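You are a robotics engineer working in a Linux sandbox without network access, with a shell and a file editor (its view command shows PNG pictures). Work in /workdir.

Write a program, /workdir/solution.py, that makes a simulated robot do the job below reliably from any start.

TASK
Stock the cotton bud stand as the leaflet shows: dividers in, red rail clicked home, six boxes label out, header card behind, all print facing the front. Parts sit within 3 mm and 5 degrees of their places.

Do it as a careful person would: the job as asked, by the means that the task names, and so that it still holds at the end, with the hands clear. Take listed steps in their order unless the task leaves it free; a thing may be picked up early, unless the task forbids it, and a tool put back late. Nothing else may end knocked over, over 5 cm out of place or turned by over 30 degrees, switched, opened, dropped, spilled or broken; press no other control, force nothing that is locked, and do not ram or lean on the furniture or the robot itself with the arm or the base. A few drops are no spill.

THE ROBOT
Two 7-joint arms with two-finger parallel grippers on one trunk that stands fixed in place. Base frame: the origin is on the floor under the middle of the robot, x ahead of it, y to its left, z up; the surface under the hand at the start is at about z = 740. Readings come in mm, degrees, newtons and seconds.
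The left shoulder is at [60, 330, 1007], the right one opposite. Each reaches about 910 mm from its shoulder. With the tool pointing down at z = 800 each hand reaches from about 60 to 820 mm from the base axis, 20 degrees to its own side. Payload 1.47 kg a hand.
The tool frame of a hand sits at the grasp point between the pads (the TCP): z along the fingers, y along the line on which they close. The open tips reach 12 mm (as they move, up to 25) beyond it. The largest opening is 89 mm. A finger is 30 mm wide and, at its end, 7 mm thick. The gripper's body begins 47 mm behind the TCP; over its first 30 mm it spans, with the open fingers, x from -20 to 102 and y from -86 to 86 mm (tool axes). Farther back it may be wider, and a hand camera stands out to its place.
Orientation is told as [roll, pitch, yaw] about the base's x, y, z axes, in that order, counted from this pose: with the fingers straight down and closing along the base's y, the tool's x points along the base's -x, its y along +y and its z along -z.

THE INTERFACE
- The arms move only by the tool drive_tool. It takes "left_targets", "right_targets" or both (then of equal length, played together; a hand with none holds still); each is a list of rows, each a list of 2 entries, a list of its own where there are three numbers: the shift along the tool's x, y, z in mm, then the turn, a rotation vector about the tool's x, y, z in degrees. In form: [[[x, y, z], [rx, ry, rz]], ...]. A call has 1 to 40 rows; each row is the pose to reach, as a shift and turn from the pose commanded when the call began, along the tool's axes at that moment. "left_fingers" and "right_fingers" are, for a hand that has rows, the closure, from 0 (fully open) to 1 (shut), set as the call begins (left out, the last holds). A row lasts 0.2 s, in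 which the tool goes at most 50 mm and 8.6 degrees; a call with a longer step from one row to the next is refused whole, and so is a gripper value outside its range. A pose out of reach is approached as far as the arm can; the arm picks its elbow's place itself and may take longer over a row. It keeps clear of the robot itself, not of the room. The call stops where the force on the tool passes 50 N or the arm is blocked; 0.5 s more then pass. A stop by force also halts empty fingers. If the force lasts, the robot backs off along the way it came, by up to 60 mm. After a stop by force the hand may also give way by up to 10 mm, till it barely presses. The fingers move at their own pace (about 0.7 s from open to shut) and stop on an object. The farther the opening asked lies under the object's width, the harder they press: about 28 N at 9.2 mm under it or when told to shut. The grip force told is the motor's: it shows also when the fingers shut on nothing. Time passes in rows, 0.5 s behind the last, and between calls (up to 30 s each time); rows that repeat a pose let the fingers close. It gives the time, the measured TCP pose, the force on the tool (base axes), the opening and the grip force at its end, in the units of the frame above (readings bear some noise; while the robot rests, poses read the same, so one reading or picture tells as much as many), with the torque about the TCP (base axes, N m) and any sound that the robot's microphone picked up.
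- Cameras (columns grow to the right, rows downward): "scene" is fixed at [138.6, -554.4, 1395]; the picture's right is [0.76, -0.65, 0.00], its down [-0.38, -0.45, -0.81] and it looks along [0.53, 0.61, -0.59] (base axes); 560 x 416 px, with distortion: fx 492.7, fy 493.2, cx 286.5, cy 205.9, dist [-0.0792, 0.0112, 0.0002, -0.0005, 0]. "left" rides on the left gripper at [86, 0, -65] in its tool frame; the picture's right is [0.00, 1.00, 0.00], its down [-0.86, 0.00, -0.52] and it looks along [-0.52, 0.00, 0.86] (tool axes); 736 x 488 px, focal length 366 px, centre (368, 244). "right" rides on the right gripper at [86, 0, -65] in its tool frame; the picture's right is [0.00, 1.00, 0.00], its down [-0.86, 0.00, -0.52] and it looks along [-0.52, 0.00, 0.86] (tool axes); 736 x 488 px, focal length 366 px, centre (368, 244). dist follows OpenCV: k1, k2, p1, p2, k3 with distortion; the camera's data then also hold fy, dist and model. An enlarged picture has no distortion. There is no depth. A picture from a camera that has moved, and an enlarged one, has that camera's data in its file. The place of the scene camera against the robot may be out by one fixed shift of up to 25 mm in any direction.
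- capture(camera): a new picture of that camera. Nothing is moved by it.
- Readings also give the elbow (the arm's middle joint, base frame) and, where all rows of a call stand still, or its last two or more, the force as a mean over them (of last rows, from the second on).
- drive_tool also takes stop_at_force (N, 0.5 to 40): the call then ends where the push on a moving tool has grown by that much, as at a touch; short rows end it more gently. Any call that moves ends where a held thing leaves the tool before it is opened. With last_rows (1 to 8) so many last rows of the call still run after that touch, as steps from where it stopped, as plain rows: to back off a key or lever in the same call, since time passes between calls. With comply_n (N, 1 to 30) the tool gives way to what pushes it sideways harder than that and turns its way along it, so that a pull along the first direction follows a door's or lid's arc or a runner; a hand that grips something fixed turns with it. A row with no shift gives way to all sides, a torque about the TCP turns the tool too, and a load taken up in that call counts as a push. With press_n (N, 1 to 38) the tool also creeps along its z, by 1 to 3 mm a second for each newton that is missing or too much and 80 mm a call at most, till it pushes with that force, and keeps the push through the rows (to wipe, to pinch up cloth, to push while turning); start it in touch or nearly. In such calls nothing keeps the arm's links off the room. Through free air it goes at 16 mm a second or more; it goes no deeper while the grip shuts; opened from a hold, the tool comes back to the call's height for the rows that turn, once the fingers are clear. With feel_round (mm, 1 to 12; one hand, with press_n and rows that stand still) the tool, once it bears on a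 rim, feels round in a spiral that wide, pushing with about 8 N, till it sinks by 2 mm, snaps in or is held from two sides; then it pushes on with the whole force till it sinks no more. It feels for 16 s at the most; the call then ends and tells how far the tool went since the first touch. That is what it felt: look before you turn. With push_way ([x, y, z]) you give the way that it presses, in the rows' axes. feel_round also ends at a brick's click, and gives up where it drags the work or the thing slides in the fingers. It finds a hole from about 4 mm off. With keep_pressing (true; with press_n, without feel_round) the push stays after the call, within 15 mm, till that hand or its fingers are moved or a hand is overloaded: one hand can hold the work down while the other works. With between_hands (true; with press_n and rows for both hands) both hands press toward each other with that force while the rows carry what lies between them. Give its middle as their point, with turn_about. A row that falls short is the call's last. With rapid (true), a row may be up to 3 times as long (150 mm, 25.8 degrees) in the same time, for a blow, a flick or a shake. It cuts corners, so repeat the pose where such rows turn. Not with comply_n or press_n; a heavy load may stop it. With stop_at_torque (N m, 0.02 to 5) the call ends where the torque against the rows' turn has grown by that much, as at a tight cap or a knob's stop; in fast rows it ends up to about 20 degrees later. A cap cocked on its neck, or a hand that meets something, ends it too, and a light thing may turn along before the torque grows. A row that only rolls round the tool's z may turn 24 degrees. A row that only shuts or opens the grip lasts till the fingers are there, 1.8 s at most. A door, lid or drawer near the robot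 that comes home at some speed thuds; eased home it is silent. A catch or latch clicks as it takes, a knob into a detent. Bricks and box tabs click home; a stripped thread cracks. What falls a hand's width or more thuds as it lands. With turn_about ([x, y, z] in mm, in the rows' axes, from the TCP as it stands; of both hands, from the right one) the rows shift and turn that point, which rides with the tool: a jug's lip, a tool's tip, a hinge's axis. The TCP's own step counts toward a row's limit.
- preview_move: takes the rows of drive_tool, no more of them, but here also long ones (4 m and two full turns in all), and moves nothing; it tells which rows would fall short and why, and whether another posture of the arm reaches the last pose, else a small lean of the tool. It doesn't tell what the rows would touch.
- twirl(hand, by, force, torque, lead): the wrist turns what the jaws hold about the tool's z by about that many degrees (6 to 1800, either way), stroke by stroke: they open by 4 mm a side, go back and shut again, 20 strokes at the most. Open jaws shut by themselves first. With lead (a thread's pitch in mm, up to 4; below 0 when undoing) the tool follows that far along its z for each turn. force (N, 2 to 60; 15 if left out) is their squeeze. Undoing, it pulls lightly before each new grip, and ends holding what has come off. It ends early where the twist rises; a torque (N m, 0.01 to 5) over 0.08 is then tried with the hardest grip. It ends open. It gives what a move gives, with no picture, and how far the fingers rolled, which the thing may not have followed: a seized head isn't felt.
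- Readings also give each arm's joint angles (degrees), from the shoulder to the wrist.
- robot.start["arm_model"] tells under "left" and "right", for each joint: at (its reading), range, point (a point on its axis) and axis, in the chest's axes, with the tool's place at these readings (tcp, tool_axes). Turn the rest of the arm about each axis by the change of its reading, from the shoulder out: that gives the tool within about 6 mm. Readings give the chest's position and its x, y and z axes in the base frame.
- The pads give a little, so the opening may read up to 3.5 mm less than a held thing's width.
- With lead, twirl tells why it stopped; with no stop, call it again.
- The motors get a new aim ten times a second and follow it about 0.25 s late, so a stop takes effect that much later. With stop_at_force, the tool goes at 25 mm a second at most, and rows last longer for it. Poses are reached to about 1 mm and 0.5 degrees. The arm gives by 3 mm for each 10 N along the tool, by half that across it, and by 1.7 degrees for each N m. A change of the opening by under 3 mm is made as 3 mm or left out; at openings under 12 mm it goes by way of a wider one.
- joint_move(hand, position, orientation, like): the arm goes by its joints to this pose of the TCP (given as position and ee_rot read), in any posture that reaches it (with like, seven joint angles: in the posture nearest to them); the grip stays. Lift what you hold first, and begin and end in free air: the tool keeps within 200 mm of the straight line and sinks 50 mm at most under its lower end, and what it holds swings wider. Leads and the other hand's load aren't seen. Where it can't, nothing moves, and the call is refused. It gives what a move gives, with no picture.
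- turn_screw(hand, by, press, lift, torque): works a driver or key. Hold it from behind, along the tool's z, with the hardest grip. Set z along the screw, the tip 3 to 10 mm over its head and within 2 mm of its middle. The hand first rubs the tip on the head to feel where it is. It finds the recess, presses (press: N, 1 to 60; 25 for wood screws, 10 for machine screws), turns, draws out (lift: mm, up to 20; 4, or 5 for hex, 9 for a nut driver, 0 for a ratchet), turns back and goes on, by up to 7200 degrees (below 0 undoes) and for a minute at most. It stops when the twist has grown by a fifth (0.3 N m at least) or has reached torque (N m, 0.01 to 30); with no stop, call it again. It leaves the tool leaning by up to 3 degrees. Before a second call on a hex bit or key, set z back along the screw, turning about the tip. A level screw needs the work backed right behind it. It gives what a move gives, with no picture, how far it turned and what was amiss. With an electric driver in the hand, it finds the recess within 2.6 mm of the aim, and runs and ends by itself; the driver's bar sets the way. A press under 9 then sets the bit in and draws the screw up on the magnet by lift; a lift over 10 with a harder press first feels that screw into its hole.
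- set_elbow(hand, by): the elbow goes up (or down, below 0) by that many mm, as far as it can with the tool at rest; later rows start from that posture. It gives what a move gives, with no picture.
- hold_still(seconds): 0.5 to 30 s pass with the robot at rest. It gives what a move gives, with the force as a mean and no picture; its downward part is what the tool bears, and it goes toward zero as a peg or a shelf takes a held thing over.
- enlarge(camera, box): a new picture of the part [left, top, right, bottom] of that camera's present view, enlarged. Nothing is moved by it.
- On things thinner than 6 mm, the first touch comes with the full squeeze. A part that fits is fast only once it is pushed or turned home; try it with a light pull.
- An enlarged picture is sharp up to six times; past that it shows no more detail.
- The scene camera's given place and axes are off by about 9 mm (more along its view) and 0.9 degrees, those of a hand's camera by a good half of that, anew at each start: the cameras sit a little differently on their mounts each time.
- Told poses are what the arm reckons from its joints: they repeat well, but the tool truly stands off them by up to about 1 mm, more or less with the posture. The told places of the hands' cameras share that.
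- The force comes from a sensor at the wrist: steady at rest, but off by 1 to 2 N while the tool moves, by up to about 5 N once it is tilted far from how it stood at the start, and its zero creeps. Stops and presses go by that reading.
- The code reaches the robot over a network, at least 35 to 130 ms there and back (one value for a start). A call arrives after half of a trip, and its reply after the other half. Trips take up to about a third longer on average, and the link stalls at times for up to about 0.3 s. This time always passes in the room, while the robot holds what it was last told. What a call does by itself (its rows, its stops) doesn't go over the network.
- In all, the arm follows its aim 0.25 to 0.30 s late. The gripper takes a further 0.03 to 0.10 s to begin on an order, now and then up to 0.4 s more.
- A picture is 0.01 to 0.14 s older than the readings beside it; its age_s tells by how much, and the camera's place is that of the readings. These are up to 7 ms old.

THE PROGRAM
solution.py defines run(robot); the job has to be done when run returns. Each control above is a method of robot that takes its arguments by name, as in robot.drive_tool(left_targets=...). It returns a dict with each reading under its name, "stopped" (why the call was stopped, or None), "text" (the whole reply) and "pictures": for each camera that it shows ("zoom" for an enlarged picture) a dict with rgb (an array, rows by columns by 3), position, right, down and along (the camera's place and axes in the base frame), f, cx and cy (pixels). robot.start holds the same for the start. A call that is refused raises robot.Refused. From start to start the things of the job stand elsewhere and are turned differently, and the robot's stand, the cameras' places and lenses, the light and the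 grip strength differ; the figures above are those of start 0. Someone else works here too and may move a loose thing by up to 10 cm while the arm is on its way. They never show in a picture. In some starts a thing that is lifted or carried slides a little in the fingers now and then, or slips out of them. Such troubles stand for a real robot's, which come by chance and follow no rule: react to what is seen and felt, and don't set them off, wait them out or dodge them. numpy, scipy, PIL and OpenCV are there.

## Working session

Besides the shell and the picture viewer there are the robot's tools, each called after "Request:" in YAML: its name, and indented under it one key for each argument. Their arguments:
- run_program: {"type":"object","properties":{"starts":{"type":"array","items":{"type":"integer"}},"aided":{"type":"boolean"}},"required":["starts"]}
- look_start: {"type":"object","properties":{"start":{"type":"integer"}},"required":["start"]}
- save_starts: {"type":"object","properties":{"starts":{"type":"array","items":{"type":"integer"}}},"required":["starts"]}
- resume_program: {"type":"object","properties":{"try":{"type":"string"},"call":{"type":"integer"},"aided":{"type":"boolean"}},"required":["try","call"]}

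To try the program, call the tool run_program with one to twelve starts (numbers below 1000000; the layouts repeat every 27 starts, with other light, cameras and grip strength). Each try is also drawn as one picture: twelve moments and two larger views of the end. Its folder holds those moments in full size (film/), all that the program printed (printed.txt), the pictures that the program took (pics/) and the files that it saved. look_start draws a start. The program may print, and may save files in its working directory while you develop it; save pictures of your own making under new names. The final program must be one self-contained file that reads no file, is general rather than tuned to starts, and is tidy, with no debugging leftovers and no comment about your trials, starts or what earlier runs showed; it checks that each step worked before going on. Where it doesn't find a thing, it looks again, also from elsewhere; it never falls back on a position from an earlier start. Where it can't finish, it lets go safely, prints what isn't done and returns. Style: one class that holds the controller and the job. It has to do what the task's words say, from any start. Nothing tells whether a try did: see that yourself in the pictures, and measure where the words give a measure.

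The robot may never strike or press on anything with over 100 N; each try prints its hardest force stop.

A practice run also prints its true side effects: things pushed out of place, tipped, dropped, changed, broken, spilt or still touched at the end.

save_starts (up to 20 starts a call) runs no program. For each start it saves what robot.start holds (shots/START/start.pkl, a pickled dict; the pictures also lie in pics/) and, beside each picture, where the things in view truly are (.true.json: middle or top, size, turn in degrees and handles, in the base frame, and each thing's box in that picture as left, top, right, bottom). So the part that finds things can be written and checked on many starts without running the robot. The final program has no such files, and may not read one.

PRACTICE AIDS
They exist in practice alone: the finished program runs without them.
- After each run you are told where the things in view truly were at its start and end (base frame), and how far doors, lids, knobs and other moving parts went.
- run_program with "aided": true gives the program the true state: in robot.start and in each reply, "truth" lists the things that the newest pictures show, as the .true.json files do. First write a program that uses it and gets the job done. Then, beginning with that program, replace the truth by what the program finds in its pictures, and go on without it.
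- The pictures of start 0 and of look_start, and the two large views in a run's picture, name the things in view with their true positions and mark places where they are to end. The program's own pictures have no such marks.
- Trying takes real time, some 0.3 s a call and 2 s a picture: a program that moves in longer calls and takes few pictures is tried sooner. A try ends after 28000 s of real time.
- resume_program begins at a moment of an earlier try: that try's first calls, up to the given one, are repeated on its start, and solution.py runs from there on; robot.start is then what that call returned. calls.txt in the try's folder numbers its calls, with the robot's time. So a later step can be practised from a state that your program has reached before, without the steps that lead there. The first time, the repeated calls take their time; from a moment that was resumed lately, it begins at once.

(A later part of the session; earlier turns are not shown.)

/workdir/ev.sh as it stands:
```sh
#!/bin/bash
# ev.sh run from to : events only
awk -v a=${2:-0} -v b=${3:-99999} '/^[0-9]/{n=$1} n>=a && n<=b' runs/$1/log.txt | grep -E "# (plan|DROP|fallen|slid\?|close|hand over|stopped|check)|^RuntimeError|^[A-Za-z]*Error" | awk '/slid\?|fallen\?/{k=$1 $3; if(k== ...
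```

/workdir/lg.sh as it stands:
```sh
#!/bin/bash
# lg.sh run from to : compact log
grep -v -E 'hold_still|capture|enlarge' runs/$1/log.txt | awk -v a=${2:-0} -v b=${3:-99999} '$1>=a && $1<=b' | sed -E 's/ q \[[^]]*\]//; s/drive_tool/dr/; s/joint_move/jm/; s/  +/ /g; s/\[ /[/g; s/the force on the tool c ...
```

Request:
run_program:
  starts: [96,101,98,102,99,100,117,118,119,120]
  aided: true

```text
start 96: the program ran to its end; ended at 968 s after 550 calls; force stops 0; side effects: none; picture: runs/047_start96/film.png
truly, at the start (base frame, mm): cotton bud stand middle [739.0, -6.0, 780.0], turned -94.0 degrees; lane divider middle [674.0, 416.0, 798.0], turned -19.0 degrees; lane divider middle [696.0, -410.0, 798.0], turned -5.0 degrees; header card middle [687.0, 455.0, 841.0], turned -19.0 degrees; new bud box middle [447.0, 241.0, 778.0], turned -88.0 degrees; new bud box middle [581.0, 288.0, 778.0], turned 84.0 degrees; new bud box middle [687.0, 275.0, 778.0], turned -123.0 degrees; new bud box middle [538.0, -301.0, 778.0], turned 105.0 degrees; new bud box middle [646.0, -306.0, 778.0], turned -94.0 degrees; new bud box middle [741.0, -288.0, 778.0], turned -78.0 degrees; price rail middle [535.0, 13.0, 761.0], turned -81.0 degrees; rail rest middle [535.0, 13.0, 747.0], turned -81.0 degrees
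truly, at the end (base frame, mm): cotton bud stand middle [703.0, -13.0, 780.0], turned -81.0 degrees; lane divider middle [693.0, 44.0, 799.0], turned 9.0 degrees; lane divider middle [710.0, -70.0, 799.0], turned 9.0 degrees; header card middle [771.0, -3.0, 871.0], turned -81.0 degrees; new bud box middle [726.0, -9.0, 844.0], turned -81.0 degrees; new bud box middle [660.0, -20.0, 796.0], turned -81.0 degrees; new bud box middle [711.0, 105.0, 844.0], turned -82.0 degrees; new bud box middle [679.0, -133.0, 796.0], turned -81.0 degrees; new bud box middle [744.0, -122.0, 844.0], turned -81.0 degrees; new bud box middle [641.0, 94.0, 796.0], turned -81.0 degrees; price rail middle [634.0, -23.0, 762.0], turned -81.0 degrees
drops {2: 13, 3: 149, 9: 12}
Setback: the rail slipped out of the fingers.
Setback: the box 1 slipped out of the fingers.
The stand is stocked.
cpu 112 calls 550

start 101: the program ran to its end; ended at 962 s after 539 calls; force stops 0; side effects: none; picture: runs/047_start101/film.png
truly, at the start (base frame, mm): cotton bud stand middle [697.0, -3.0, 780.0], turned -84.0 degrees; lane divider middle [685.0, 402.0, 798.0], turned 15.0 degrees; lane divider middle [603.0, -400.0, 798.0], turned 4.0 degrees; header card middle [675.0, 441.0, 841.0], turned 15.0 degrees; new bud box middle [477.0, 271.0, 778.0], turned -99.0 degrees; new bud box middle [616.0, 278.0, 778.0], turned 108.0 degrees; new bud box middle [756.0, 275.0, 778.0], turned -109.0 degrees; new bud box middle [522.0, -250.0, 778.0], turned 80.0 degrees; new bud box middle [615.0, -285.0, 778.0], turned -97.0 degrees; new bud box middle [706.0, -289.0, 778.0], turned -69.0 degrees; price rail middle [457.0, 19.0, 761.0], turned -90.0 degrees; rail rest middle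 [457.0, 19.0, 747.0], turned -90.0 degrees; almond ticket middle [480.0, -685.0, 771.0], turned -90.0 degrees; almond tester middle [520.0, -535.0, 792.0], turned -10.0 degrees; wild fig ticket middle [480.0, -760.0, 771.0], turned -90.0 degrees; ticket rest middle [480.0, -760.0, 751.0], turned -90.0 degrees
truly, at the end (base frame, mm): cotton bud stand middle [695.0, -4.0, 780.0], turned -83.0 degrees; lane divider middle [687.0, 53.0, 799.0], turned 7.0 degrees; lane divider middle [700.0, -61.0, 799.0], turned 7.0 degrees; header card middle [765.0, 4.0, 871.0], turned -83.0 degrees; new bud box middle [721.0, 0.0, 844.0], turned -83.0 degrees; new bud box middle [706.0, 114.0, 844.0], turned -83.0 degrees; new bud box middle [667.0, -123.0, 796.0], turned -83.0 degrees; new bud box middle [639.0, 106.0, 796.0], turned -83.0 degrees; new bud box middle [732.0, -115.0, 844.0], turned -83.0 degrees; new bud box middle [652.0, -8.0, 796.0], turned -83.0 degrees; price rail middle [626.0, -12.0, 762.0], turned -83.0 degrees; almond tester middle [520.0, -535.0, 792.0], turned -10.0 degrees
drops {2: 5, 4: 238, 9: 18}
Setback: the rail slipped out of the fingers.
Setback: the box 4 slipped out of the fingers.
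Setback: the box 2 is not where it was.
The stand is stocked.
cpu 117 calls 539

start 98: the program ran to its end; ended at 916 s after 469 calls; force stops 0; side effects: none; picture: runs/047_start98/film.png
truly, at the start (base frame, mm): cotton bud stand middle [660.0, -8.0, 780.0], turned -89.0 degrees; lane divider middle [638.0, 414.0, 798.0], turned -29.0 degrees; lane divider middle [591.0, -385.0, 798.0], turned -2.0 degrees; header card middle [657.0, 449.0, 841.0], turned -29.0 degrees; new bud box middle [519.0, 272.0, 778.0], turned -105.0 degrees; new bud box middle [635.0, 264.0, 778.0], turned 96.0 degrees; new bud box middle [742.0, 248.0, 778.0], turned -96.0 degrees; new bud box middle [512.0, -245.0, 778.0], turned 113.0 degrees; new bud box middle [625.0, -265.0, 778.0], turned -90.0 degrees; new bud box middle [751.0, -311.0, 778.0], turned 36.0 degrees; price rail middle [455.0, 19.0, 761.0], turned -67.0 degrees; rail rest middle [455.0, 19.0, 747.0], turned -67.0 degrees; divider rest middle [591.0, -385.0, 755.0], turned -2.0 degrees; card rest middle [647.0, 431.0, 755.0], turned -29.0 degrees
truly, at the end (base frame, mm): cotton bud stand middle [660.0, -8.0, 780.0], turned -89.0 degrees; lane divider middle [658.0, 50.0, 798.0], turned 1.0 degrees; lane divider middle [658.0, -65.0, 798.0], turned 1.0 degrees; header card middle [730.0, -7.0, 871.0], turned -89.0 degrees; new bud box middle [618.0, -6.0, 796.0], turned -90.0 degrees; new bud box middle [617.0, -124.0, 796.0], turned -90.0 degrees; new bud box middle [684.0, 107.0, 844.0], turned -89.0 degrees; new bud box middle [616.0, 107.0, 796.0], turned -89.0 degrees; new bud box middle [686.0, -7.0, 844.0], turned -89.0 degrees; new bud box middle [686.0, -124.0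, 844.0], turned -90.0 degrees; price rail middle [590.0, -9.0, 762.0], turned -89.0 degrees; almond tester middle [520.0, -535.0, 792.0], turned -10.0 degrees
drops {0: 20, 7: 299, 9: 17}
Setback: the box 3 slipped out of the fingers.
The stand is stocked.
cpu 142 calls 469

start 102: the program ran to its end; ended at 3608 s after 1565 calls; force stops 0; side effects: none; picture: runs/047_start102/film.png
truly, at the start (base frame, mm): cotton bud stand middle [706.0, -38.0, 780.0], turned -88.0 degrees; lane divider middle [685.0, 338.0, 798.0], turned -7.0 degrees; lane divider middle [503.0, -418.0, 798.0], turned 4.0 degrees; header card middle [691.0, 379.0, 841.0], turned -7.0 degrees; new bud box middle [494.0, 214.0, 778.0], turned -74.0 degrees; new bud box middle [608.0, 210.0, 778.0], turned 90.0 degrees; new bud box middle [683.0, 233.0, 778.0], turned -84.0 degrees; new bud box middle [438.0, -299.0, 778.0], turned 83.0 degrees; new bud box middle [619.0, -322.0, 778.0], turned -90.0 degrees; new bud box middle [722.0, -283.0, 778.0], turned 37.0 degrees; price rail middle [529.0, -37.0, 761.0], turned -107.0 degrees; divider rest middle [503.0, -418.0, 755.0], turned 4.0 degrees; rail rest middle [529.0, -37.0, 747.0], turned -107.0 degrees; card rest middle [688.0, 358.0, 755.0], turned -7.0 degrees; almond tester middle [520.0, -585.0, 792.0], turned -10.0 degrees
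truly, at the end (base frame, mm): cotton bud stand middle [701.0, -39.0, 780.0], turned -86.0 degrees; lane divider middle [696.0, 18.0, 799.0], turned 4.0 degrees; lane divider middle [703.0, -97.0, 799.0], turned 4.0 degrees; header card middle [772.0, -35.0, 871.0], turned -86.0 degrees; new bud box middle [658.0, -42.0, 796.0], turned -86.0 degrees; new bud box middle [651.0, 74.0, 796.0], turned -86.0 degrees; new bud box middle [721.0, 77.0, 844.0], turned -86.0 degrees; new bud box middle [664.0, -157.0, 796.0], turned -86.0 degrees; new bud box middle [725.0, -37.0, 844.0], turned -86.0 degrees; new bud box middle [733.0, -153.0, 844.0], turned -87.0 degrees; price rail middle [631.0, -44.0, 762.0], turned -86.0 degrees; divider rest middle [503.0, -418.0, 755.0], turned 4.0 degrees
drops {1: 61, 7: 239, 9: 11}
Setback: the left divider slipped out of the fingers.
Setback: no hold on a divider serves.
Setback: no hold on a divider serves.
Setback: no hold on a divider serves.
Setback: the box 6 is not where it was.
Setback: the box 5 slipped out of the fingers.
Setback: the card is not where it was.
Setback: the card is not where it was.
The stand is stocked.
cpu 965 calls 1565

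start 99: the program ran to its end; ended at 1027 s after 531 calls; force stops 0; side effects: none; picture: runs/047_start99/film.png
truly, at the start (base frame, mm): cotton bud stand middle [672.0, 44.0, 780.0], turned -89.0 degrees; lane divider middle [687.0, 461.0, 798.0], turned 11.0 degrees; lane divider middle [716.0, -351.0, 798.0], turned -20.0 degrees; header card middle [679.0, 501.0, 841.0], turned 11.0 degrees; new bud box middle [470.0, 319.0, 778.0], turned -103.0 degrees; new bud box middle [562.0, 306.0, 778.0], turned 100.0 degrees; new bud box middle [812.0, 284.0, 778.0], turned -90.0 degrees; new bud box middle [456.0, -219.0, 778.0], turned 99.0 degrees; new bud box middle [587.0, -232.0, 778.0], turned -89.0 degrees; new bud box middle [711.0, -213.0, 778.0], turned -84.0 degrees; price rail middle [516.0, 39.0, 761.0], turned -99.0 degrees; rail rest middle [516.0, 39.0, 747.0], turned -99.0 degrees; almond tester middle [520.0, -485.0, 792.0], turned -10.0 degrees; wild fig tester middle [605.0, -475.0, 792.0], turned -78.0 degrees; divider rest middle [716.0, -351.0, 755.0], turned -20.0 degrees
truly, at the end (base frame, mm): cotton bud stand middle [672.0, 44.0, 780.0], turned -89.0 degrees; lane divider middle [670.0, 102.0, 799.0], turned 1.0 degrees; lane divider middle [671.0, -13.0, 799.0], turned 1.0 degrees; header card middle [742.0, 46.0, 871.0], turned -89.0 degrees; new bud box middle [697.0, 45.0, 844.0], turned -89.0 degrees; new bud box middle [695.0, 160.0, 844.0], turned -89.0 degrees; new bud box middle [628.0, -72.0, 796.0], turned -89.0 degrees; new bud box middle [628.0, 44.0, 796.0], turned -89.0 degrees; new bud box middle [699.0, -69.0, 844.0], turned -89.0 degrees; new bud box middle [625.0, 158.0, 796.0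], turned -89.0 degrees; price rail middle [601.0, 43.0, 762.0], turned -89.0 degrees; almond tester middle [520.0, -485.0, 792.0], turned -10.0 degrees
drops {1: 61, 7: 239, 9: 11}
Setback: the left divider slipped out of the fingers.
Setback: the box 2 slipped out of the fingers.
The stand is stocked.
cpu 157 calls 531

start 100: the program ran to its end; ended at 3792 s after 2072 calls; force stops 0; side effects: none; picture: runs/047_start100/film.png
truly, at the start (base frame, mm): cotton bud stand middle [753.0, 84.0, 780.0], turned -88.0 degrees; lane divider middle [694.0, 503.0, 798.0], turned 13.0 degrees; lane divider middle [583.0, -308.0, 798.0], turned 7.0 degrees; header card middle [685.0, 542.0, 841.0], turned 13.0 degrees; new bud box middle [560.0, 391.0, 778.0], turned -88.0 degrees; new bud box middle [641.0, 381.0, 778.0], turned 100.0 degrees; new bud box middle [725.0, 370.0, 778.0], turned -90.0 degrees; new bud box middle [453.0, -109.0, 778.0], turned 92.0 degrees; new bud box middle [641.0, -182.0, 778.0], turned -77.0 degrees; new bud box middle [757.0, -176.0, 778.0], turned -80.0 degrees; price rail middle [569.0, 95.0, 761.0], turned -74.0 degrees; large wash carton middle [450.0, 778.0, 807.0], turned -96.0 degrees; price card middle [340.0, 780.0, 776.0], turned 180.0 degrees; divider rest middle [583.0, -308.0, 755.0], turned 7.0 degrees; price card rest middle [340.0, 780.0, 751.0], turned -180.0 degrees; rail rest middle [569.0, 95.0, 747.0], turned -74.0 degrees
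truly, at the end (base frame, mm): cotton bud stand middle [725.0, 77.0, 780.0], turned -77.0 degrees; lane divider middle [711.0, 133.0, 799.0], turned 12.0 degrees; lane divider middle [734.0, 20.0, 798.0], turned 12.0 degrees; header card middle [416.0, 491.0, 742.0], turned -68.0 degrees; new bud box middle [749.0, 81.0, 844.0], turned -77.0 degrees; new bud box middle [775.0, -28.0, 844.0], turned -77.0 degrees; new bud box middle [725.0, 197.0, 844.0], turned -77.0 degrees; new bud box middle [657.0, 181.0, 796.0], turned -77.0 degrees; new bud box middle [680.0, 67.0, 796.0], turned -77.0 degrees; new bud box middle [706.0, -45.0, 796.0], turned -78.0 degrees; price rail middle [656.0, 61.0, 762.0], turned -77.0 degrees; divider rest middle [582.0, -309.0, 755.0], turned 7.0 degrees
drops {0: 26, 6: 182, 9: 37}
Setback: the box 5 slipped out of the fingers.
Setback: the box 5 slipped out of the fingers.
Setback: the box 4 slipped out of the fingers.
Setback: the card slipped out of the fingers.
Setback: no hold on a card serves.
Setback: no hold on a card serves.
Setback: no hold on a card serves.
Setback: no hold on a card serves.
Setback: no hold on a card serves.
Setback: no hold on a card serves.
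Setback: no hold on a card serves.
Not done: card
cpu 472 calls 2072

start 117: the program ran to its end; ended at 1126 s after 576 calls; force stops 0; side effects: none; picture: runs/047_start117/film.png
truly, at the start (base frame, mm): cotton bud stand middle [686.0, 44.0, 780.0], turned -88.0 degrees; lane divider middle [737.0, 434.0, 798.0], turned 3.0 degrees; lane divider middle [610.0, -355.0, 798.0], turned -12.0 degrees; header card middle [735.0, 474.0, 841.0], turned 3.0 degrees; new bud box middle [547.0, 346.0, 778.0], turned -90.0 degrees; new bud box middle [617.0, 316.0, 778.0], turned 92.0 degrees; new bud box middle [774.0, 312.0, 778.0], turned -81.0 degrees; new bud box middle [482.0, -252.0, 778.0], turned 95.0 degrees; new bud box middle [619.0, -223.0, 778.0], turned -91.0 degrees; new bud box middle [773.0, -283.0, 778.0], turned -8.0 degrees; price rail middle [476.0, 49.0, 761.0], turned -96.0 degrees; large wash carton middle [400.0, 728.0, 807.0], turned -96.0 degrees; price card middle [290.0, 730.0, 776.0], turned 180.0 degrees; price card rest middle [290.0, 730.0, 751.0], turned -180.0 degrees; small cream carton middle [500.0, 730.0, 785.0], turned -177.0 degrees; rail rest middle [476.0, 49.0, 747.0], turned -96.0 degrees
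truly, at the end (base frame, mm): cotton bud stand middle [683.0, 43.0, 780.0], turned -87.0 degrees; lane divider middle [678.0, 100.0, 799.0], turned 3.0 degrees; lane divider middle [685.0, -15.0, 799.0], turned 3.0 degrees; header card middle [753.0, 46.0, 871.0], turned -87.0 degrees; new bud box middle [709.0, 45.0, 844.0], turned -87.0 degrees; new bud box middle [701.0, 159.0, 844.0], turned -87.0 degrees; new bud box middle [633.0, 156.0, 796.0], turned -87.0 degrees; new bud box middle [639.0, 40.0, 796.0], turned -86.0 degrees; new bud box middle [713.0, -70.0, 844.0], turned -87.0 degrees; new bud box middle [645.0, -75.0, 796.0], turned -87.0 degrees; price rail middle [613.0, 39.0, 762.0], turned -87.0 degrees; almond tester middle [520.0, -485.0, 792.0], turned -10.0 degrees
drops {2: 18, 6: 294, 9: 22}
Setback: the rail slipped out of the fingers.
Setback: the box 1 slipped out of the fingers.
Setback: the box 1 slipped out of the fingers.
The stand is stocked.
cpu 181 calls 576

start 118: the program ran to its end; ended at 875 s after 490 calls; force stops 0; side effects: none; picture: runs/047_start118/film.png
truly, at the start (base frame, mm): cotton bud stand middle [669.0, 41.0, 780.0], turned -100.0 degrees; lane divider middle [590.0, 435.0, 798.0], turned 11.0 degrees; lane divider middle [678.0, -368.0, 798.0], turned 26.0 degrees; header card middle [583.0, 474.0, 841.0], turned 11.0 degrees; new bud box middle [441.0, 340.0, 778.0], turned 24.0 degrees; new bud box middle [572.0, 311.0, 778.0], turned 64.0 degrees; new bud box middle [703.0, 302.0, 778.0], turned -93.0 degrees; new bud box middle [485.0, -210.0, 778.0], turned 70.0 degrees; new bud box middle [618.0, -235.0, 778.0], turned -108.0 degrees; new bud box middle [725.0,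 -226.0, 778.0], turned -95.0 degrees; price rail middle [465.0, 61.0, 761.0], turned -92.0 degrees; rail rest middle [465.0, 61.0, 747.0], turned -92.0 degrees; almond tester middle [520.0, -485.0, 792.0], turned -10.0 degrees; card rest middle [586.0, 454.0, 755.0], turned 11.0 degrees; divider rest middle [678.0, -368.0, 755.0], turned 26.0 degrees; wild fig tester middle [605.0, -475.0, 792.0], turned -78.0 degrees
truly, at the end (base frame, mm): cotton bud stand middle [653.0, 40.0, 780.0], turned -94.0 degrees; lane divider middle [656.0, 98.0, 799.0], turned -4.0 degrees; lane divider middle [647.0, -17.0, 799.0], turned -4.0 degrees; header card middle [724.0, 35.0, 871.0], turned -94.0 degrees; new bud box middle [686.0, 153.0, 844.0], turned -94.0 degrees; new bud box middle [616.0, 158.0, 796.0], turned -94.0 degrees; new bud box middle [678.0, 39.0, 844.0], turned -94.0 degrees; new bud box middle [600.0, -71.0, 796.0], turned -94.0 degrees; new bud box middle [670.0, -76.0, 844.0], turned -94.0 degrees; new bud box middle [610.0, 44.0, 796.0], turned -94.0 degrees; price rail middle [583.0, 45.0, 762.0], turned -94.0 degrees; almond tester middle [520.0, -485.0, 792.0], turned -10.0 degrees
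drops {1: 61, 7: 239, 9: 11}
Setback: the left divider slipped out of the fingers.
The stand is stocked.
cpu 126 calls 490

start 119: the program ran to its end; ended at 1034 s after 550 calls; force stops 0; side effects: none; picture: runs/047_start119/film.png
truly, at the start (base frame, mm): cotton bud stand middle [700.0, 94.0, 780.0], turned -89.0 degrees; lane divider middle [727.0, 478.0, 798.0], turned -3.0 degrees; lane divider middle [725.0, -326.0, 798.0], turned -16.0 degrees; header card middle [729.0, 519.0, 841.0], turned -3.0 degrees; new bud box middle [450.0, 272.0, 778.0], turned -94.0 degrees; new bud box middle [625.0, 356.0, 778.0], turned 96.0 degrees; new bud box middle [770.0, 352.0, 778.0], turned -86.0 degrees; new bud box middle [416.0, -131.0, 778.0], turned 75.0 degrees; new bud box middle [599.0, -180.0, 778.0], turned -75.0 degrees; new bud box middle [785.0, -187.0, 778.0], turned -21.0 degrees; price rail middle [534.0, 111.0, 761.0], turned -96.0 degrees; large wash carton middle [400.0, 778.0, 807.0], turned -96.0 degrees; price card middle [290.0, 780.0, 776.0], turned -180.0 degrees; rail rest middle [534.0, 111.0, 747.0], turned -96.0 degrees; price card rest middle [290.0, 780.0, 751.0], turned -180.0 degrees; almond tester middle [520.0, -435.0, 792.0], turned -10.0 degrees
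truly, at the end (base frame, mm): cotton bud stand middle [690.0, 92.0, 780.0], turned -86.0 degrees; lane divider middle [685.0, 149.0, 799.0], turned 4.0 degrees; lane divider middle [693.0, 34.0, 798.0], turned 4.0 degrees; header card middle [759.0, 97.0, 871.0], turned -86.0 degrees; new bud box middle [716.0, 94.0, 844.0], turned -86.0 degrees; new bud box middle [707.0, 209.0, 844.0], turned -86.0 degrees; new bud box middle [637.0, 203.0, 796.0], turned -86.0 degrees; new bud box middle [645.0, 89.0, 796.0], turned -86.0 degrees; new bud box middle [722.0, -21.0, 844.0], turned -86.0 degrees; new bud box middle [654.0, -24.0, 796.0], turned -86.0 degrees; price rail middle [621.0, 87.0, 762.0], turned -86.0 degrees; almond tester middle [520.0, -435.0, 792.0], turned -10.0 degrees; wild fig tester middle [605.0, -425.0, 792.0], turned -78.0 degrees
drops {1: 61, 7: 239, 9: 11}
Setback: the left divider slipped out of the fingers.
Setback: the box 1 slipped out of the fingers.
Setback: the box 3 is not where it was.
The stand is stocked.
cpu 132 calls 550

start 120: the program ran to its end; ended at 1107 s after 541 calls; force stops 0; side effects: none; picture: runs/047_start120/film.png
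truly, at the start (base frame, mm): cotton bud stand middle [643.0, 145.0, 780.0], turned -96.0 degrees; lane divider middle [607.0, 525.0, 798.0], turned 1.0 degrees; lane divider middle [712.0, -262.0, 798.0], turned 1.0 degrees; header card middle [606.0, 565.0, 841.0], turned 1.0 degrees; new bud box middle [544.0, 424.0, 778.0], turned -81.0 degrees; new bud box middle [635.0, 432.0, 778.0], turned 90.0 degrees; new bud box middle [719.0, 420.0, 778.0], turned -80.0 degrees; new bud box middle [509.0, -119.0, 778.0], turned 76.0 degrees; new bud box middle [614.0, -157.0, 778.0], turned -89.0 degrees; new bud box middle [777.0, -115.0, 778.0], turned -84.0 degrees; price rail middle [460.0, 141.0, 761.0], turned -94.0 degrees; rail rest middle [460.0, 141.0, 747.0], turned -94.0 degrees; almond tester middle [520.0, -385.0, 792.0], turned -10.0 degrees; wild fig tester middle [605.0, -375.0, 792.0], turned -78.0 degrees; divider rest middle [712.0, -262.0, 755.0], turned 1.0 degrees
truly, at the end (base frame, mm): cotton bud stand middle [643.0, 145.0, 780.0], turned -96.0 degrees; lane divider middle [648.0, 202.0, 799.0], turned -6.0 degrees; lane divider middle [636.0, 89.0, 798.0], turned -6.0 degrees; header card middle [713.0, 138.0, 871.0], turned -96.0 degrees; new bud box middle [679.0, 257.0, 844.0], turned -96.0 degrees; new bud box middle [657.0, 29.0, 844.0], turned -95.0 degrees; new bud box middle [668.0, 143.0, 844.0], turned -96.0 degrees; new bud box middle [610.0, 265.0, 796.0], turned -95.0 degrees; new bud box middle [600.0, 151.0, 796.0], turned -95.0 degrees; new bud box middle [589.0, 35.0, 796.0], turned -96.0 degrees; price rail middle [574.0, 152.0, 762.0], turned -96.0 degrees; almond tester middle [520.0, -385.0, 792.0], turned -10.0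 degrees; wild fig tester middle [605.0, -375.0, 792.0], turned -78.0 degrees; almond ticket middle [480.0, -535.0, 771.0], turned -90.0 degrees
drops {1: 61, 7: 239, 9: 11}
Setback: the left divider slipped out of the fingers.
Setback: the box 4 slipped out of the fingers.
The stand is stocked.
cpu 176 calls 541
```

```bash
cd /workdir && W=130 ./ev.sh 047_start102 80 1200 | grep -v "slid?" | awk 'NR<=14 || NR%4==0' | head -50; sed -n 378,412p src/a_shapes.py
```

```text
82 # check [right divider [706.9 -95.5 746.1] [-0.2 0. 1.7] s=0.92 n=184] [-0.28 -0.09 -0.04 -0.15 0.06 0.02] 0.0
82 # plan card left 1.09 42 4 [0. 0. 172.61 180. 0. 0. ]
91 # close look [card [690.5 376.9 745.7] [0.4 0.1 -7.3] s=0.80 n=54] [card rest [688.4 356.3 739.8] [-0. 0. -7.2] s=0.90 n=53] [l
103 # plan left divider left 3.14 34 4 [-33.19 0. 61. 173.87 0. 46.59]
109 # close look [left divider [684.9 336.4 745.8] [-0. 0. -7.] s=0.95 n=92] [card rest [687.8 355.9 740.1] [0. 0. -6.9] s=0.86 n=
115 # DROP [left divider [672. 327.3 806.8] [0.2 0.1 -7.1] s=0.92 n=224] 3 8
!! the left divider slipped out of the fingers
141 # fallen? [left divider [637.4 363.4 771.6] [61.3 -0.2 9.9] s=0.90 n=888]
141 # fallen? [rail [750.9 187.8 963.9] [82. 60.3 -177.2] s=0.10 n=478]
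178 # fallen? [left divider [637.5 363.2 771.6] [61.3 -0.3 10.1] s=0.96 n=862]
178 # fallen? [box 2 [481.8 592.6 808.5] [-95. 0.1 3.3] s=0.40 n=738]
178 # fallen? [rail [362.7 635.4 832.8] [99.1 0.8 3. ] s=0.29 n=437]
215 # fallen? [left divider [637.3 363.4 771.8] [61.4 -0.3 10. ] s=0.96 n=864]
215 # fallen? [box 2 [481.7 592.4 809. ] [-95.1 0.1 3.3] s=0.39 n=733]
252 # fallen? [left divider [637.4 363.7 771.8] [61.5 -0.3 9.9] s=0.95 n=845]
289 # fallen? [box 2 [400. 658.3 828.6] [-180. 0.1 87.7] s=0.55 n=283]
325 # fallen? [rail [363.2 642.9 828.9] [100.5 0.9 3.1] s=0.29 n=423]
399 # fallen? [left divider [637.6 364.7 771.8] [62. -0.4 9.3] s=0.95 n=810]
437 # fallen? [left divider [637.7 364.6 771.8] [62. -0.3 9.3] s=0.94 n=829]
510 # fallen? [left divider [637.9 365. 771.7] [62.3 -0.3 9. ] s=0.95 n=834]
547 # fallen? [box 2 [397.8 604.8 795.5] [-164.9 89.8 -77.6] s=0.66 n=346]
621 # fallen? [left divider [638.3 365.2 771.9] [62.7 -0.3 8.6] s=0.94 n=837]
658 # fallen? [box 2 [481.7 592.3 809. ] [-95.2 0.3 3.5] s=0.39 n=731]
697 # fallen? [box 2 [397.7 604.8 795.7] [-150.2 89.8 -62.8] s=0.65 n=344]
733 # fallen? [rail [539.4 -6.6 780.8] [146.4 -0.2 -107.1] s=0.44 n=468]
807 # fallen? [left divider [638.9 366.3 771.9] [63.4 -0.3 8. ] s=0.93 n=838]
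844 # fallen? [rail [540.9 -4.6 779.5] [146.9 0. -106.9] s=0.46 n=468]
918 # fallen? [rail [530.4 -114.2 745.2] [-99.1 -2.5 -107. ] s=0.29 n=161]
957 # fallen? [rail [362.3 635.4 833.6] [99.3 0.8 2.8] s=0.28 n=439]
1025 # fallen? [left divider [540.2 340.6 772.2] [108.5 -13.5 26.2] s=0.88 n=886]
1057 # fallen? [rail [644.1 300.1 869.9] [73.3 -24.7 -165.8] s=0.10 n=584]
1108 # stopped -0.15 [-0.13 0.59 -0.13 0.04 0.1 -0.11]
1146 # stopped 0.49 [0.73 0.06 1.48 0.17 0.05 0.03]
!! the box 6 is not where it was


@lru_cache(None)
def grasps(kind, anyhow=False):
    """Ways to pinch a part: the tool's pose in the part's frame, the width held, and a cost.

    The fingers take the faces and come from above. Anyhow, they come from all sides, and they may
    also take the upper and the lower edge; the divider's edges only near its low end.
    """
    model, found = SHAPES[kind], []
    middle, size = model.rims.mean(0) * (1, 0, 1), np.ptp(model.corners, axis=0).max()
    rims = bulk([model.corners], 1).rims
    pad = block(np.arange(-13.5, 14, 3), [0], np.arange(-37, 0, 2))
    tilts = np.array([8, 15, 22, 30, 40, 50, 60, 65, 70, 75, 80, 90])
    tilts = np.arange(0, 360, 15) if anyhow else np.r_[0, tilts, -tilts]
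    edgewise = turn(Y, -18.4 * (kind == 'divider')) @ turn(X, 90)
    for closing, tilt, across in product([np.eye(4), edgewise][:1 + anyhow], tilts, range(-12, 13, 1 + anyhow)):
        axes = closing @ turn(Y, tilt) @ frame(*TOOL_DOWN, 0 * X)
        ray = middle + across * size / 24 * axes[:3, 0] + np.outer(np.arange(-220, 220, 0.25), axes[:3, 2])
        inside = ray[distance(ray, model.solids) <= 0]
        depths = (10, 12, 15, 18, 26, 34, 42) + (model.thickness - 0.5,) * (closing is edgewise)
        for entry, depth in product(inside[:1], depths):
            tips = shift(*entry) @ axes @ shift(z=depth)
            touched = pad[distance(carry(tips, pad), model.solids) <= 0]
            own = carry(inv(tips), rims)
            held = own[(np.abs(own[:, 0]) < 15) & (own[:, 2] < 0), 1]
            if len(touched) < (20 if closing is edgewise else 28) or not len(held) or np.ptp(held) > 80:
                continue
            width = round(np.ptp(held))
            lever = np.linalg.norm((carry(tips, touched.mean(0)) - middle) * (1, anyhow, anyhow))
            cost = lever / np.sqrt(touched.var(0).sum()) / 4 + 45 / len(touched) + 20 / depth
            for spin in (0, 180):
                tool = tips @ shift(0, (held.max() + held.min()) / 2, -fingertip(width)) @ turn(Z, spin)
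                found.append(Record(tool=tool, depth=depth, width=width, cost=cost))
    return found
```

View /workdir/runs/047_start102/film.png

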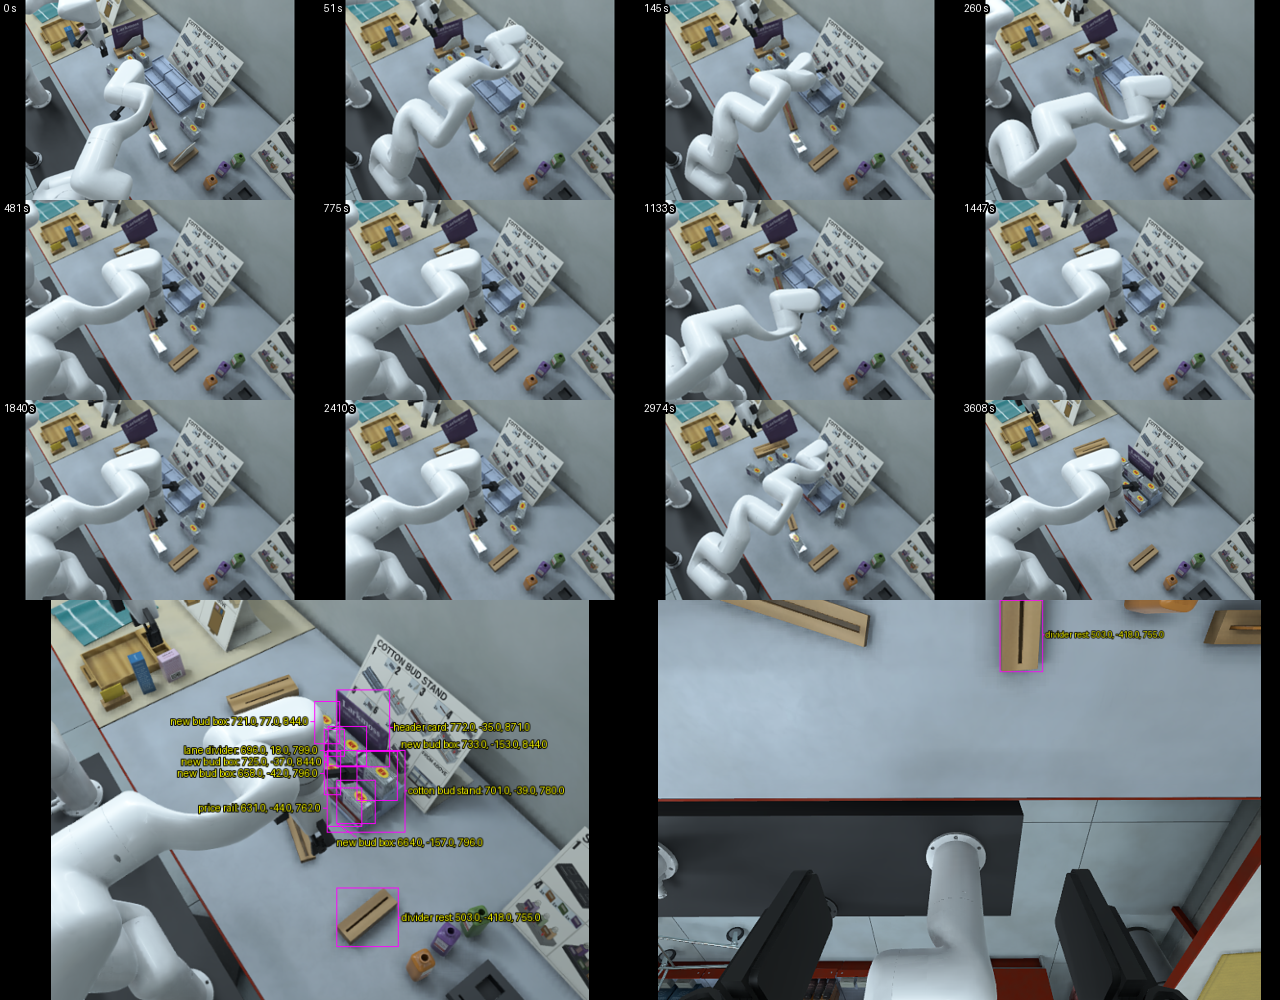

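```bash
cd /workdir && W=170 ./lg.sh 047_start102 141 160 | grep -v "^[0-9]* # slid"; W=170 ./lg.sh 047_start102 990 1008| grep -v "^[0-9]* # slid"; grep -n "box 2" runs/047_start102/log.txt | grep -v "slid?\|fallen?" | cut -c1-200 | tail -8; python -m dev.see 2>&1 | tail -1; cat dev/see.py
```

```text
141 # fallen? [left divider [637.4 363.4 771.6] [61.3 -0.2 9.9] s=0.90 n=888]
141 # fallen? [rail [750.9 187.8 963.9] [82. 60.3 -177.2] s=0.10 n=478]
141 # fallen? [rail [745.5 219.3 966.1] [98. -60.3 2.8] s=0.10 n=478]
141 # fallen? [rail [750.9 187.8 963.9] [82. 60.3 -177.2] s=0.10 n=478]
141 # fallen? [rail [743.4 219.7 967.5] [87.9 60.4 -179.1] s=0.10 n=581]
141 # fallen? [rail [745.8 251.9 963.2] [93.1 -61.3 1.9] s=0.10 n=548]
141 # fallen? [rail [748.4 220. 962.4] [86.9 61.3 -178.1] s=0.10 n=548]
141 # fallen? [rail [749.5 176. 962.3] [73.5 60.4 174.1] s=0.09 n=492]
141 # fallen? [rail [744.8 207.4 966.8] [106.5 -60.4 -5.9] s=0.09 n=492]
141 # fallen? [rail [749.5 176. 962.3] [73.5 60.4 174.1] s=0.09 n=492]
141 # fallen? [rail [740.2 262.2 965.5] [87.9 -60. 8.9] s=0.08 n=588]
141 # fallen? [rail [744.2 230.4 966. ] [92.1 60. -171.1] s=0.08 n=588]
141 # fallen? [rail [743.7 259.1 963.3] [89.4 -62. 5. ] s=0.07 n=556]
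141 # fallen? [rail [556.1 -5.8 754.6] [93. -10.7 -113.2] s=0.17 n=338]
141 # fallen? [rail [526.6 6.5 752.9] [87. 10.7 66.8] s=0.17 n=338]
141 # fallen? [rail [541.2 -125.3 730.9] [78.5 2.3 -104.6] s=0.19 n=199]
141 # fallen? [rail [510.8 -117.6 737.3] [-101.5 2.3 -104.6] s=0.19 n=199]
141 # fallen? [rail [522.6 -113.7 744.4] [-91.9 -0. -108.9] s=0.08 n=234]
141 # fallen? [rail [522.6 -113.7 744.4] [-91.9 -0. -108.9] s=0.08 n=234]
141 # fallen? [rail [519.1 -122.4 740.9] [-91.2 0. -108.1] s=0.08 n=235]
142 jm right t 288.3 [399.2, -329.9, 1160.1] [0.0, -0.1, -179.8] F [-0.2, 0.1, -0.1] w 88.9 0.1 
143 dr left t 290.1 [646.2, 281.7, 1027.6] [8.5, 17.8, -43.1] F [0.6, 0.8, 0.3] w 0.0 22.8 
144 jm left t 292.9 [660.2, 297.3, 969.0] [-11.8, 6.2, -143.8] F [0.3, 0.7, 0.0] w 0.0 22.8 
145 jm left t 295.6 [655.0, 310.2, 914.8] [-7.0, -5.5, 120.0] F [0.5, 0.4, -0.1] w 0.0 22.3 
146 jm left t 298.5 [634.0, 325.0, 868.8] [-0.2, -10.0, 24.0] F [0.3, 0.3, -0.1] w 0.0 22.9 
147 dr left t 299.8 [633.2, 324.8, 852.3] [-0.1, -10.0, 24.1] F [0.1, 0.6, 0.3] w 0.0 23.4 
148 dr left t 302.8 [633.9, 324.8, 825.1] [-0.1, -10.0, 24.0] F [0.3, 0.5, 0.2] w 0.0 23.5 stopped in row 13 (left hand): TOUCH
149 dr left t 309.0 [526.5, 415.4, 777.1] [-0.2, -10.0, 24.1] F [0.5, 0.0, 0.3] w 0.0 22.4 
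150 dr left t 310.6 [526.8, 414.5, 812.5] [-0.2, -10.0, 24.0] F [0.3, 0.3, -0.2] w 0.0 22.9 
151 jm right t 313.9 [558.8, -294.4, 1075.6] [18.3, -23.3, 34.1] F [-0.2, 0.5, -0.1] w 88.9 0.0 
152 dr left t 316.5 [526.9, 414.0, 859.8] [-0.2, -10.0, 24.1] F [0.2, 0.0, -0.1] w 0.0 22.7 
153 jm left t 318.9 [503.2, 375.4, 1012.3] [-5.0, -1.6, 103.2] F [0.3, -0.1, -0.2] w 0.0 22.6 
154 jm left t 321.3 [400.2, 330.0, 1159.9] [0.2, 0.2, 179.9] F [0.4, 0.1, -0.3] w 0.0 23.1 
155 dr left t 323.1 [400.2, 330.1, 1159.9] [0.2, 0.1, 179.8] F [0.5, 0.2, -0.3] w 88.9 0.0 
156 jm left t 324.9 [523.0, 327.7, 1117.7] [7.8, -9.7, 123.5] F [0.2, 0.4, -0.1] w 88.9 0.1 
157 jm left t 326.8 [612.1, 316.9, 997.2] [24.8, 0.1, 69.1] F [0.0, 0.8, -0.1] w 88.9 0.0 
160 jm left t 329.4 [565.9, 311.0, 1019.9] [19.1, -2.8, 47.8] F [0.4, 0.9, 0.0] w 88.9 0.0 
991 jm left t 2472.6 [565.1, 380.8, 1021.0] [2.0, 23.5, -35.0] F [0.2, 0.5, 0.3] w 88.9 0.0 
993 # fallen? [left divider [588. 339.6 775.1] [109.5 -15.4 28.5] s=0.82 n=941]
993 # fallen? [box 2 [397. 604.9 794.1] [10.7 -89. -107.3] s=0.64 n=386]
993 # fallen? [box 2 [397. 604.9 794.1] [-8.6 88.9 75.1] s=0.64 n=351]
993 # fallen? [box 2 [452.8 620.8 793.9] [95. -89.3 -100.9] s=0.45 n=628]
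993 # fallen? [box 2 [452.8 620.7 794. ] [95. -89.3 -101.1] s=0.44 n=633]
993 # fallen? [box 2 [529.8 664.6 806.6] [90.7 -1.9 -86.8] s=0.38 n=810]
993 # fallen? [box 2 [529.9 664.5 806.6] [90.8 -2. -86.9] s=0.37 n=812]
993 # fallen? [box 2 [480.3 592.4 809. ] [-95. -1.1 2.3] s=0.35 n=743]
993 # fallen? [box 2 [479. 629.1 751.7] [2.1 0.5 -176.8] s=0.34 n=1000]
993 # fallen? [box 2 [478.1 627.1 753. ] [2.6 -0.1 -175.7] s=0.33 n=1007]
993 # fallen? [box 2 [479.1 629.2 751.3] [2.2 0.4 -176.9] s=0.33 n=1000]
993 # fallen? [box 2 [478.9 628.1 752.2] [2.1 0.7 -175.9] s=0.31 n=1028]
993 # fallen? [box 2 [519.5 631.5 753.6] [-1.1 1.2 3.5] s=0.25 n=1192]
993 # fallen? [box 2 [444.3 -241.4 793.9] [-20.3 -86.6 102.9] s=0.68 n=112]
993 # fallen? [box 2 [602. -187. 816.6] [176.2 1.6 101.3] s=0.63 n=129]
993 # fallen? [box 2 [602. -187. 816.6] [-176.2 -1.6 -78.7] s=0.63 n=129]
993 # fallen? [box 2 [508. -259.6 763.2] [-84. 1. -172.7] s=0.53 n=192]
993 # fallen? [box 2 [589.5 -440.8 814.6] [177.2 0.7 97.3] s=0.68 n=98]
993 # fallen? [box 2 [589.5 -440.8 814.6] [-177.2 -0.7 -82.7] s=0.68 n=98]
993 # fallen? [box 2 [521.1 -350.2 761. ] [-89.3 -0.8 179.9] s=0.51 n=193]
993 # fallen? [box 2 [591.4 -450.4 793.2] [131.2 86.4 51.8] s=0.66 n=91]
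993 # fallen? [box 2 [545.8 -409.2 762.8] [82.3 1.3 1.2] s=0.50 n=155]
993 # fallen? [box 2 [588.8 -429.8 797.2] [-154.5 -86.8 -111.9] s=0.63 n=87]
993 # fallen? [box 2 [516.6 -539.9 791.6] [57.5 -85.7 -147.2] s=0.47 n=128]
993 # fallen? [box 2 [496.7 -301.6 763.8] [97.3 1.7 -84.8] s=0.33 n=234]
993 # fallen? [rail [541.1 -0.2 777.5] [21.5 0. -107. ] s=0.54 n=445]
993 # fallen? [rail [541.1 -0.2 777.5] [21.5 0. -107. ] s=0.54 n=445]
993 # fallen? [rail [541.1 -0.2 777.5] [21.5 0. -107. ] s=0.54 n=445]
993 # fallen? [rail [541.1 -0.2 777.5] [21.5 0. -107. ] s=0.54 n=445]
993 # fallen? [rail [539.8 -4.8 777.3] [21.5 0.1 -107. ] s=0.54 n=444]
993 # fallen? [rail [539.8 -4.8 777.3] [21.5 0.1 -107. ] s=0.54 n=444]
993 # fallen? [rail [539.8 -4.8 777.3] [21.5 0.1 -107. ] s=0.54 n=444]
993 # fallen? [rail [539.8 -4.8 777.3] [21.5 0.1 -107. ] s=0.54 n=444]
993 # fallen? [rail [540.5 -2.2 777.4] [21.5 0. -107. ] s=0.53 n=446]
993 # fallen? [rail [540.5 -2.2 777.4] [21.5 0. -107. ] s=0.53 n=446]
993 # fallen? [rail [540.5 -2.2 777.4] [21.5 0. -107. ] s=0.53 n=446]
993 # fallen? [rail [540.5 -2.2 777.4] [21.5 0. -107. ] s=0.53 n=446]
993 # fallen? [rail [533.9 -206.6 747. ] [83.9 -1.9 -107.5] s=0.36 n=181]
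993 # fallen? [rail [503.6 -196.9 750.4] [96.1 1.9 72.5] s=0.36 n=181]
993 # fallen? [rail [527. -124.8 745.3] [-98.9 -2.8 -107.6] s=0.29 n=169]
993 # fallen? [rail [527. -124.8 745.3] [-98.9 -2.8 -107.6] s=0.29 n=169]
993 # fallen? [rail [523.1 -137.6 745.2] [-97.7 -2.4 -106.8] s=0.27 n=164]
993 # fallen? [rail [523.1 -137.6 745.2] [-97.7 -2.4 -106.8] s=0.27 n=164]
993 # fallen? [rail [523.1 -137.6 745.2] [-97.7 -2.4 -106.8] s=0.27 n=164]
993 # fallen? [rail [523.1 -137.6 745.2] [-97.7 -2.4 -106.8] s=0.27 n=164]
994 jm right t 2507.2 [399.8, -329.8, 1159.8] [0.2, -0.1, -179.9] F [0.3, -0.8, 0.4] w 88.9 0.1 
995 dr left t 2509.0 [565.3, 381.0, 1021.0] [1.9, 23.5, -35.0] F [0.6, 0.9, -0.1] w 0.0 22.7 
996 jm left t 2512.6 [595.8, 336.4, 933.9] [-8.1, -8.5, -176.0] F [0.2, 0.9, 0.0] w 0.0 23.0 
997 jm left t 2516.1 [605.3, 299.3, 863.5] [0.0, -0.1, 46.9] F [0.3, 0.9, 0.1] w 0.0 23.2 
998 dr left t 2518.6 [605.0, 299.3, 815.3] [0.0, -0.1, 47.0] F [0.2, 0.5, 0.3] w 0.0 22.4 
999 dr left t 2521.3 [605.5, 299.0, 791.2] [0.0, -0.1, 47.0] F [0.2, 0.6, 0.1] w 0.0 22.7 stopped in row 11 (left hand): TOUCH
1000 dr left t 2524.1 [556.4, 299.2, 788.7] [-0.1, -0.3, 47.0] F [0.8, 0.0, 3.2] w 0.0 22.9 
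1001 dr left t 2525.7 [555.8, 299.4, 822.8] [-0.1, -0.1, 47.0] F [0.1, 0.5, -0.3] w 0.0 22.6 
1002 jm right t 2529.1 [609.2, -307.4, 1105.5] [20.7, -17.4, 38.7] F [0.1, -0.2, 0.3] w 88.9 0.1 
1003 jm left t 2532.4 [399.7, 329.9, 1160.4] [0.1, 0.2, -179.9] F [0.3, 0.9, -0.1] w 0.0 22.9 
1004 dr left t 2534.2 [400.2, 329.8, 1160.1] [0.0, 0.1, -179.8] F [0.2, 0.3, 0.0] w 88.9 0.1 
1005 jm left t 2536.5 [518.9, 275.8, 1111.8] [8.6, -11.1, 103.6] F [-0.2, 0.7, -0.2] w 88.9 0.1 
1006 jm left t 2539.4 [591.4, 189.4, 991.3] [27.3, 6.0, 30.7] F [0.4, 0.9, -0.1] w 88.9 0.1 
48:47 # [stand [706.7 -38.  740. ] [  0.1   0.  -88.3] s=0.98 n=2940] [leaflet [909.2 -68.9 740. ] [ -0.   -0.  -90.1] s=0.62 n=83] [box 1 [ 722.3 -283.1  740.5] [ 0.1  0.  37. ] s=0.88 n=678] [box 2 
3514:1405 # plan box 2 right 4.01 26 43 [  0.     0.    73.44   0.   180.     0.  ]
3522:1412 # close look [box 2 [ 438.3 -299.2  741. ] [-0.1 -0.1 82.8] s=0.89 n=161]
3534:1422 # measured [stand [701.5 -39.9 739.5] [  0.1  -0.1 -86.5] s=0.98 n=2940] [box 2 [ 666.7 -156.6  861.1] [ 10.3   0.  -86.3] s=0.87 n=336] [-0.15 -0.21  0.3  -0.01 -0.09 -0.02]
3550:1435 # check [box 2 [ 665.2 -157.8  758.3] [  1.2  -0.2 -86.3] s=0.85 n=383] [ 0.3   0.37  0.5   1.21 -0.03  0.08] 3.0
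3725:1563 # check [box 2 [ 664.8 -157.7  759.3] [  0.5   0.1 -86.1] s=0.85 n=435] [-0.06 -0.38  0.59  0.52  0.15  0.27] 4.0
ValueError: need at least one array to concatenate
"""python -m dev.see run... : the newest pictures of each astray part, from the run's last snapshot"""
from dev.again import *
def last(d):
    s0,K=fresh(d);n=max(int(f.split('snap')[1][:-4]) for f in glob.glob(f'runs/{d}/snap*.pkl'));s=load_snap(d,n,s0.robot.start)
    m=n
    while K[m][0] in('capture','enlarge'): m-=1
    s.state=K[m][2];return s,K
if __name__=='__main__':
    cols=[]
    for d in sys.argv[1:]:
        s,K=last(d);p=[t for t in s.things.values() if t.astray][-1];ims=[]
        for m in shots(K)[::-1]:
            v=view_at(s,K,m);c=s.project(v,centre(p))[0]
            if len(ims)<2 and s.framed(v,c,60):
                c=(c*2).astype(int);ims.append(np.pad(draw(s,v,[p],2),((300,300),(300,300),(0,0)))[c[1]+90:c[1]+510,c[0]+90:c[0]+510])
        cols.append(np.vstack(ims))
    cv2.imwrite('m.png',np.hstack(cols))
```

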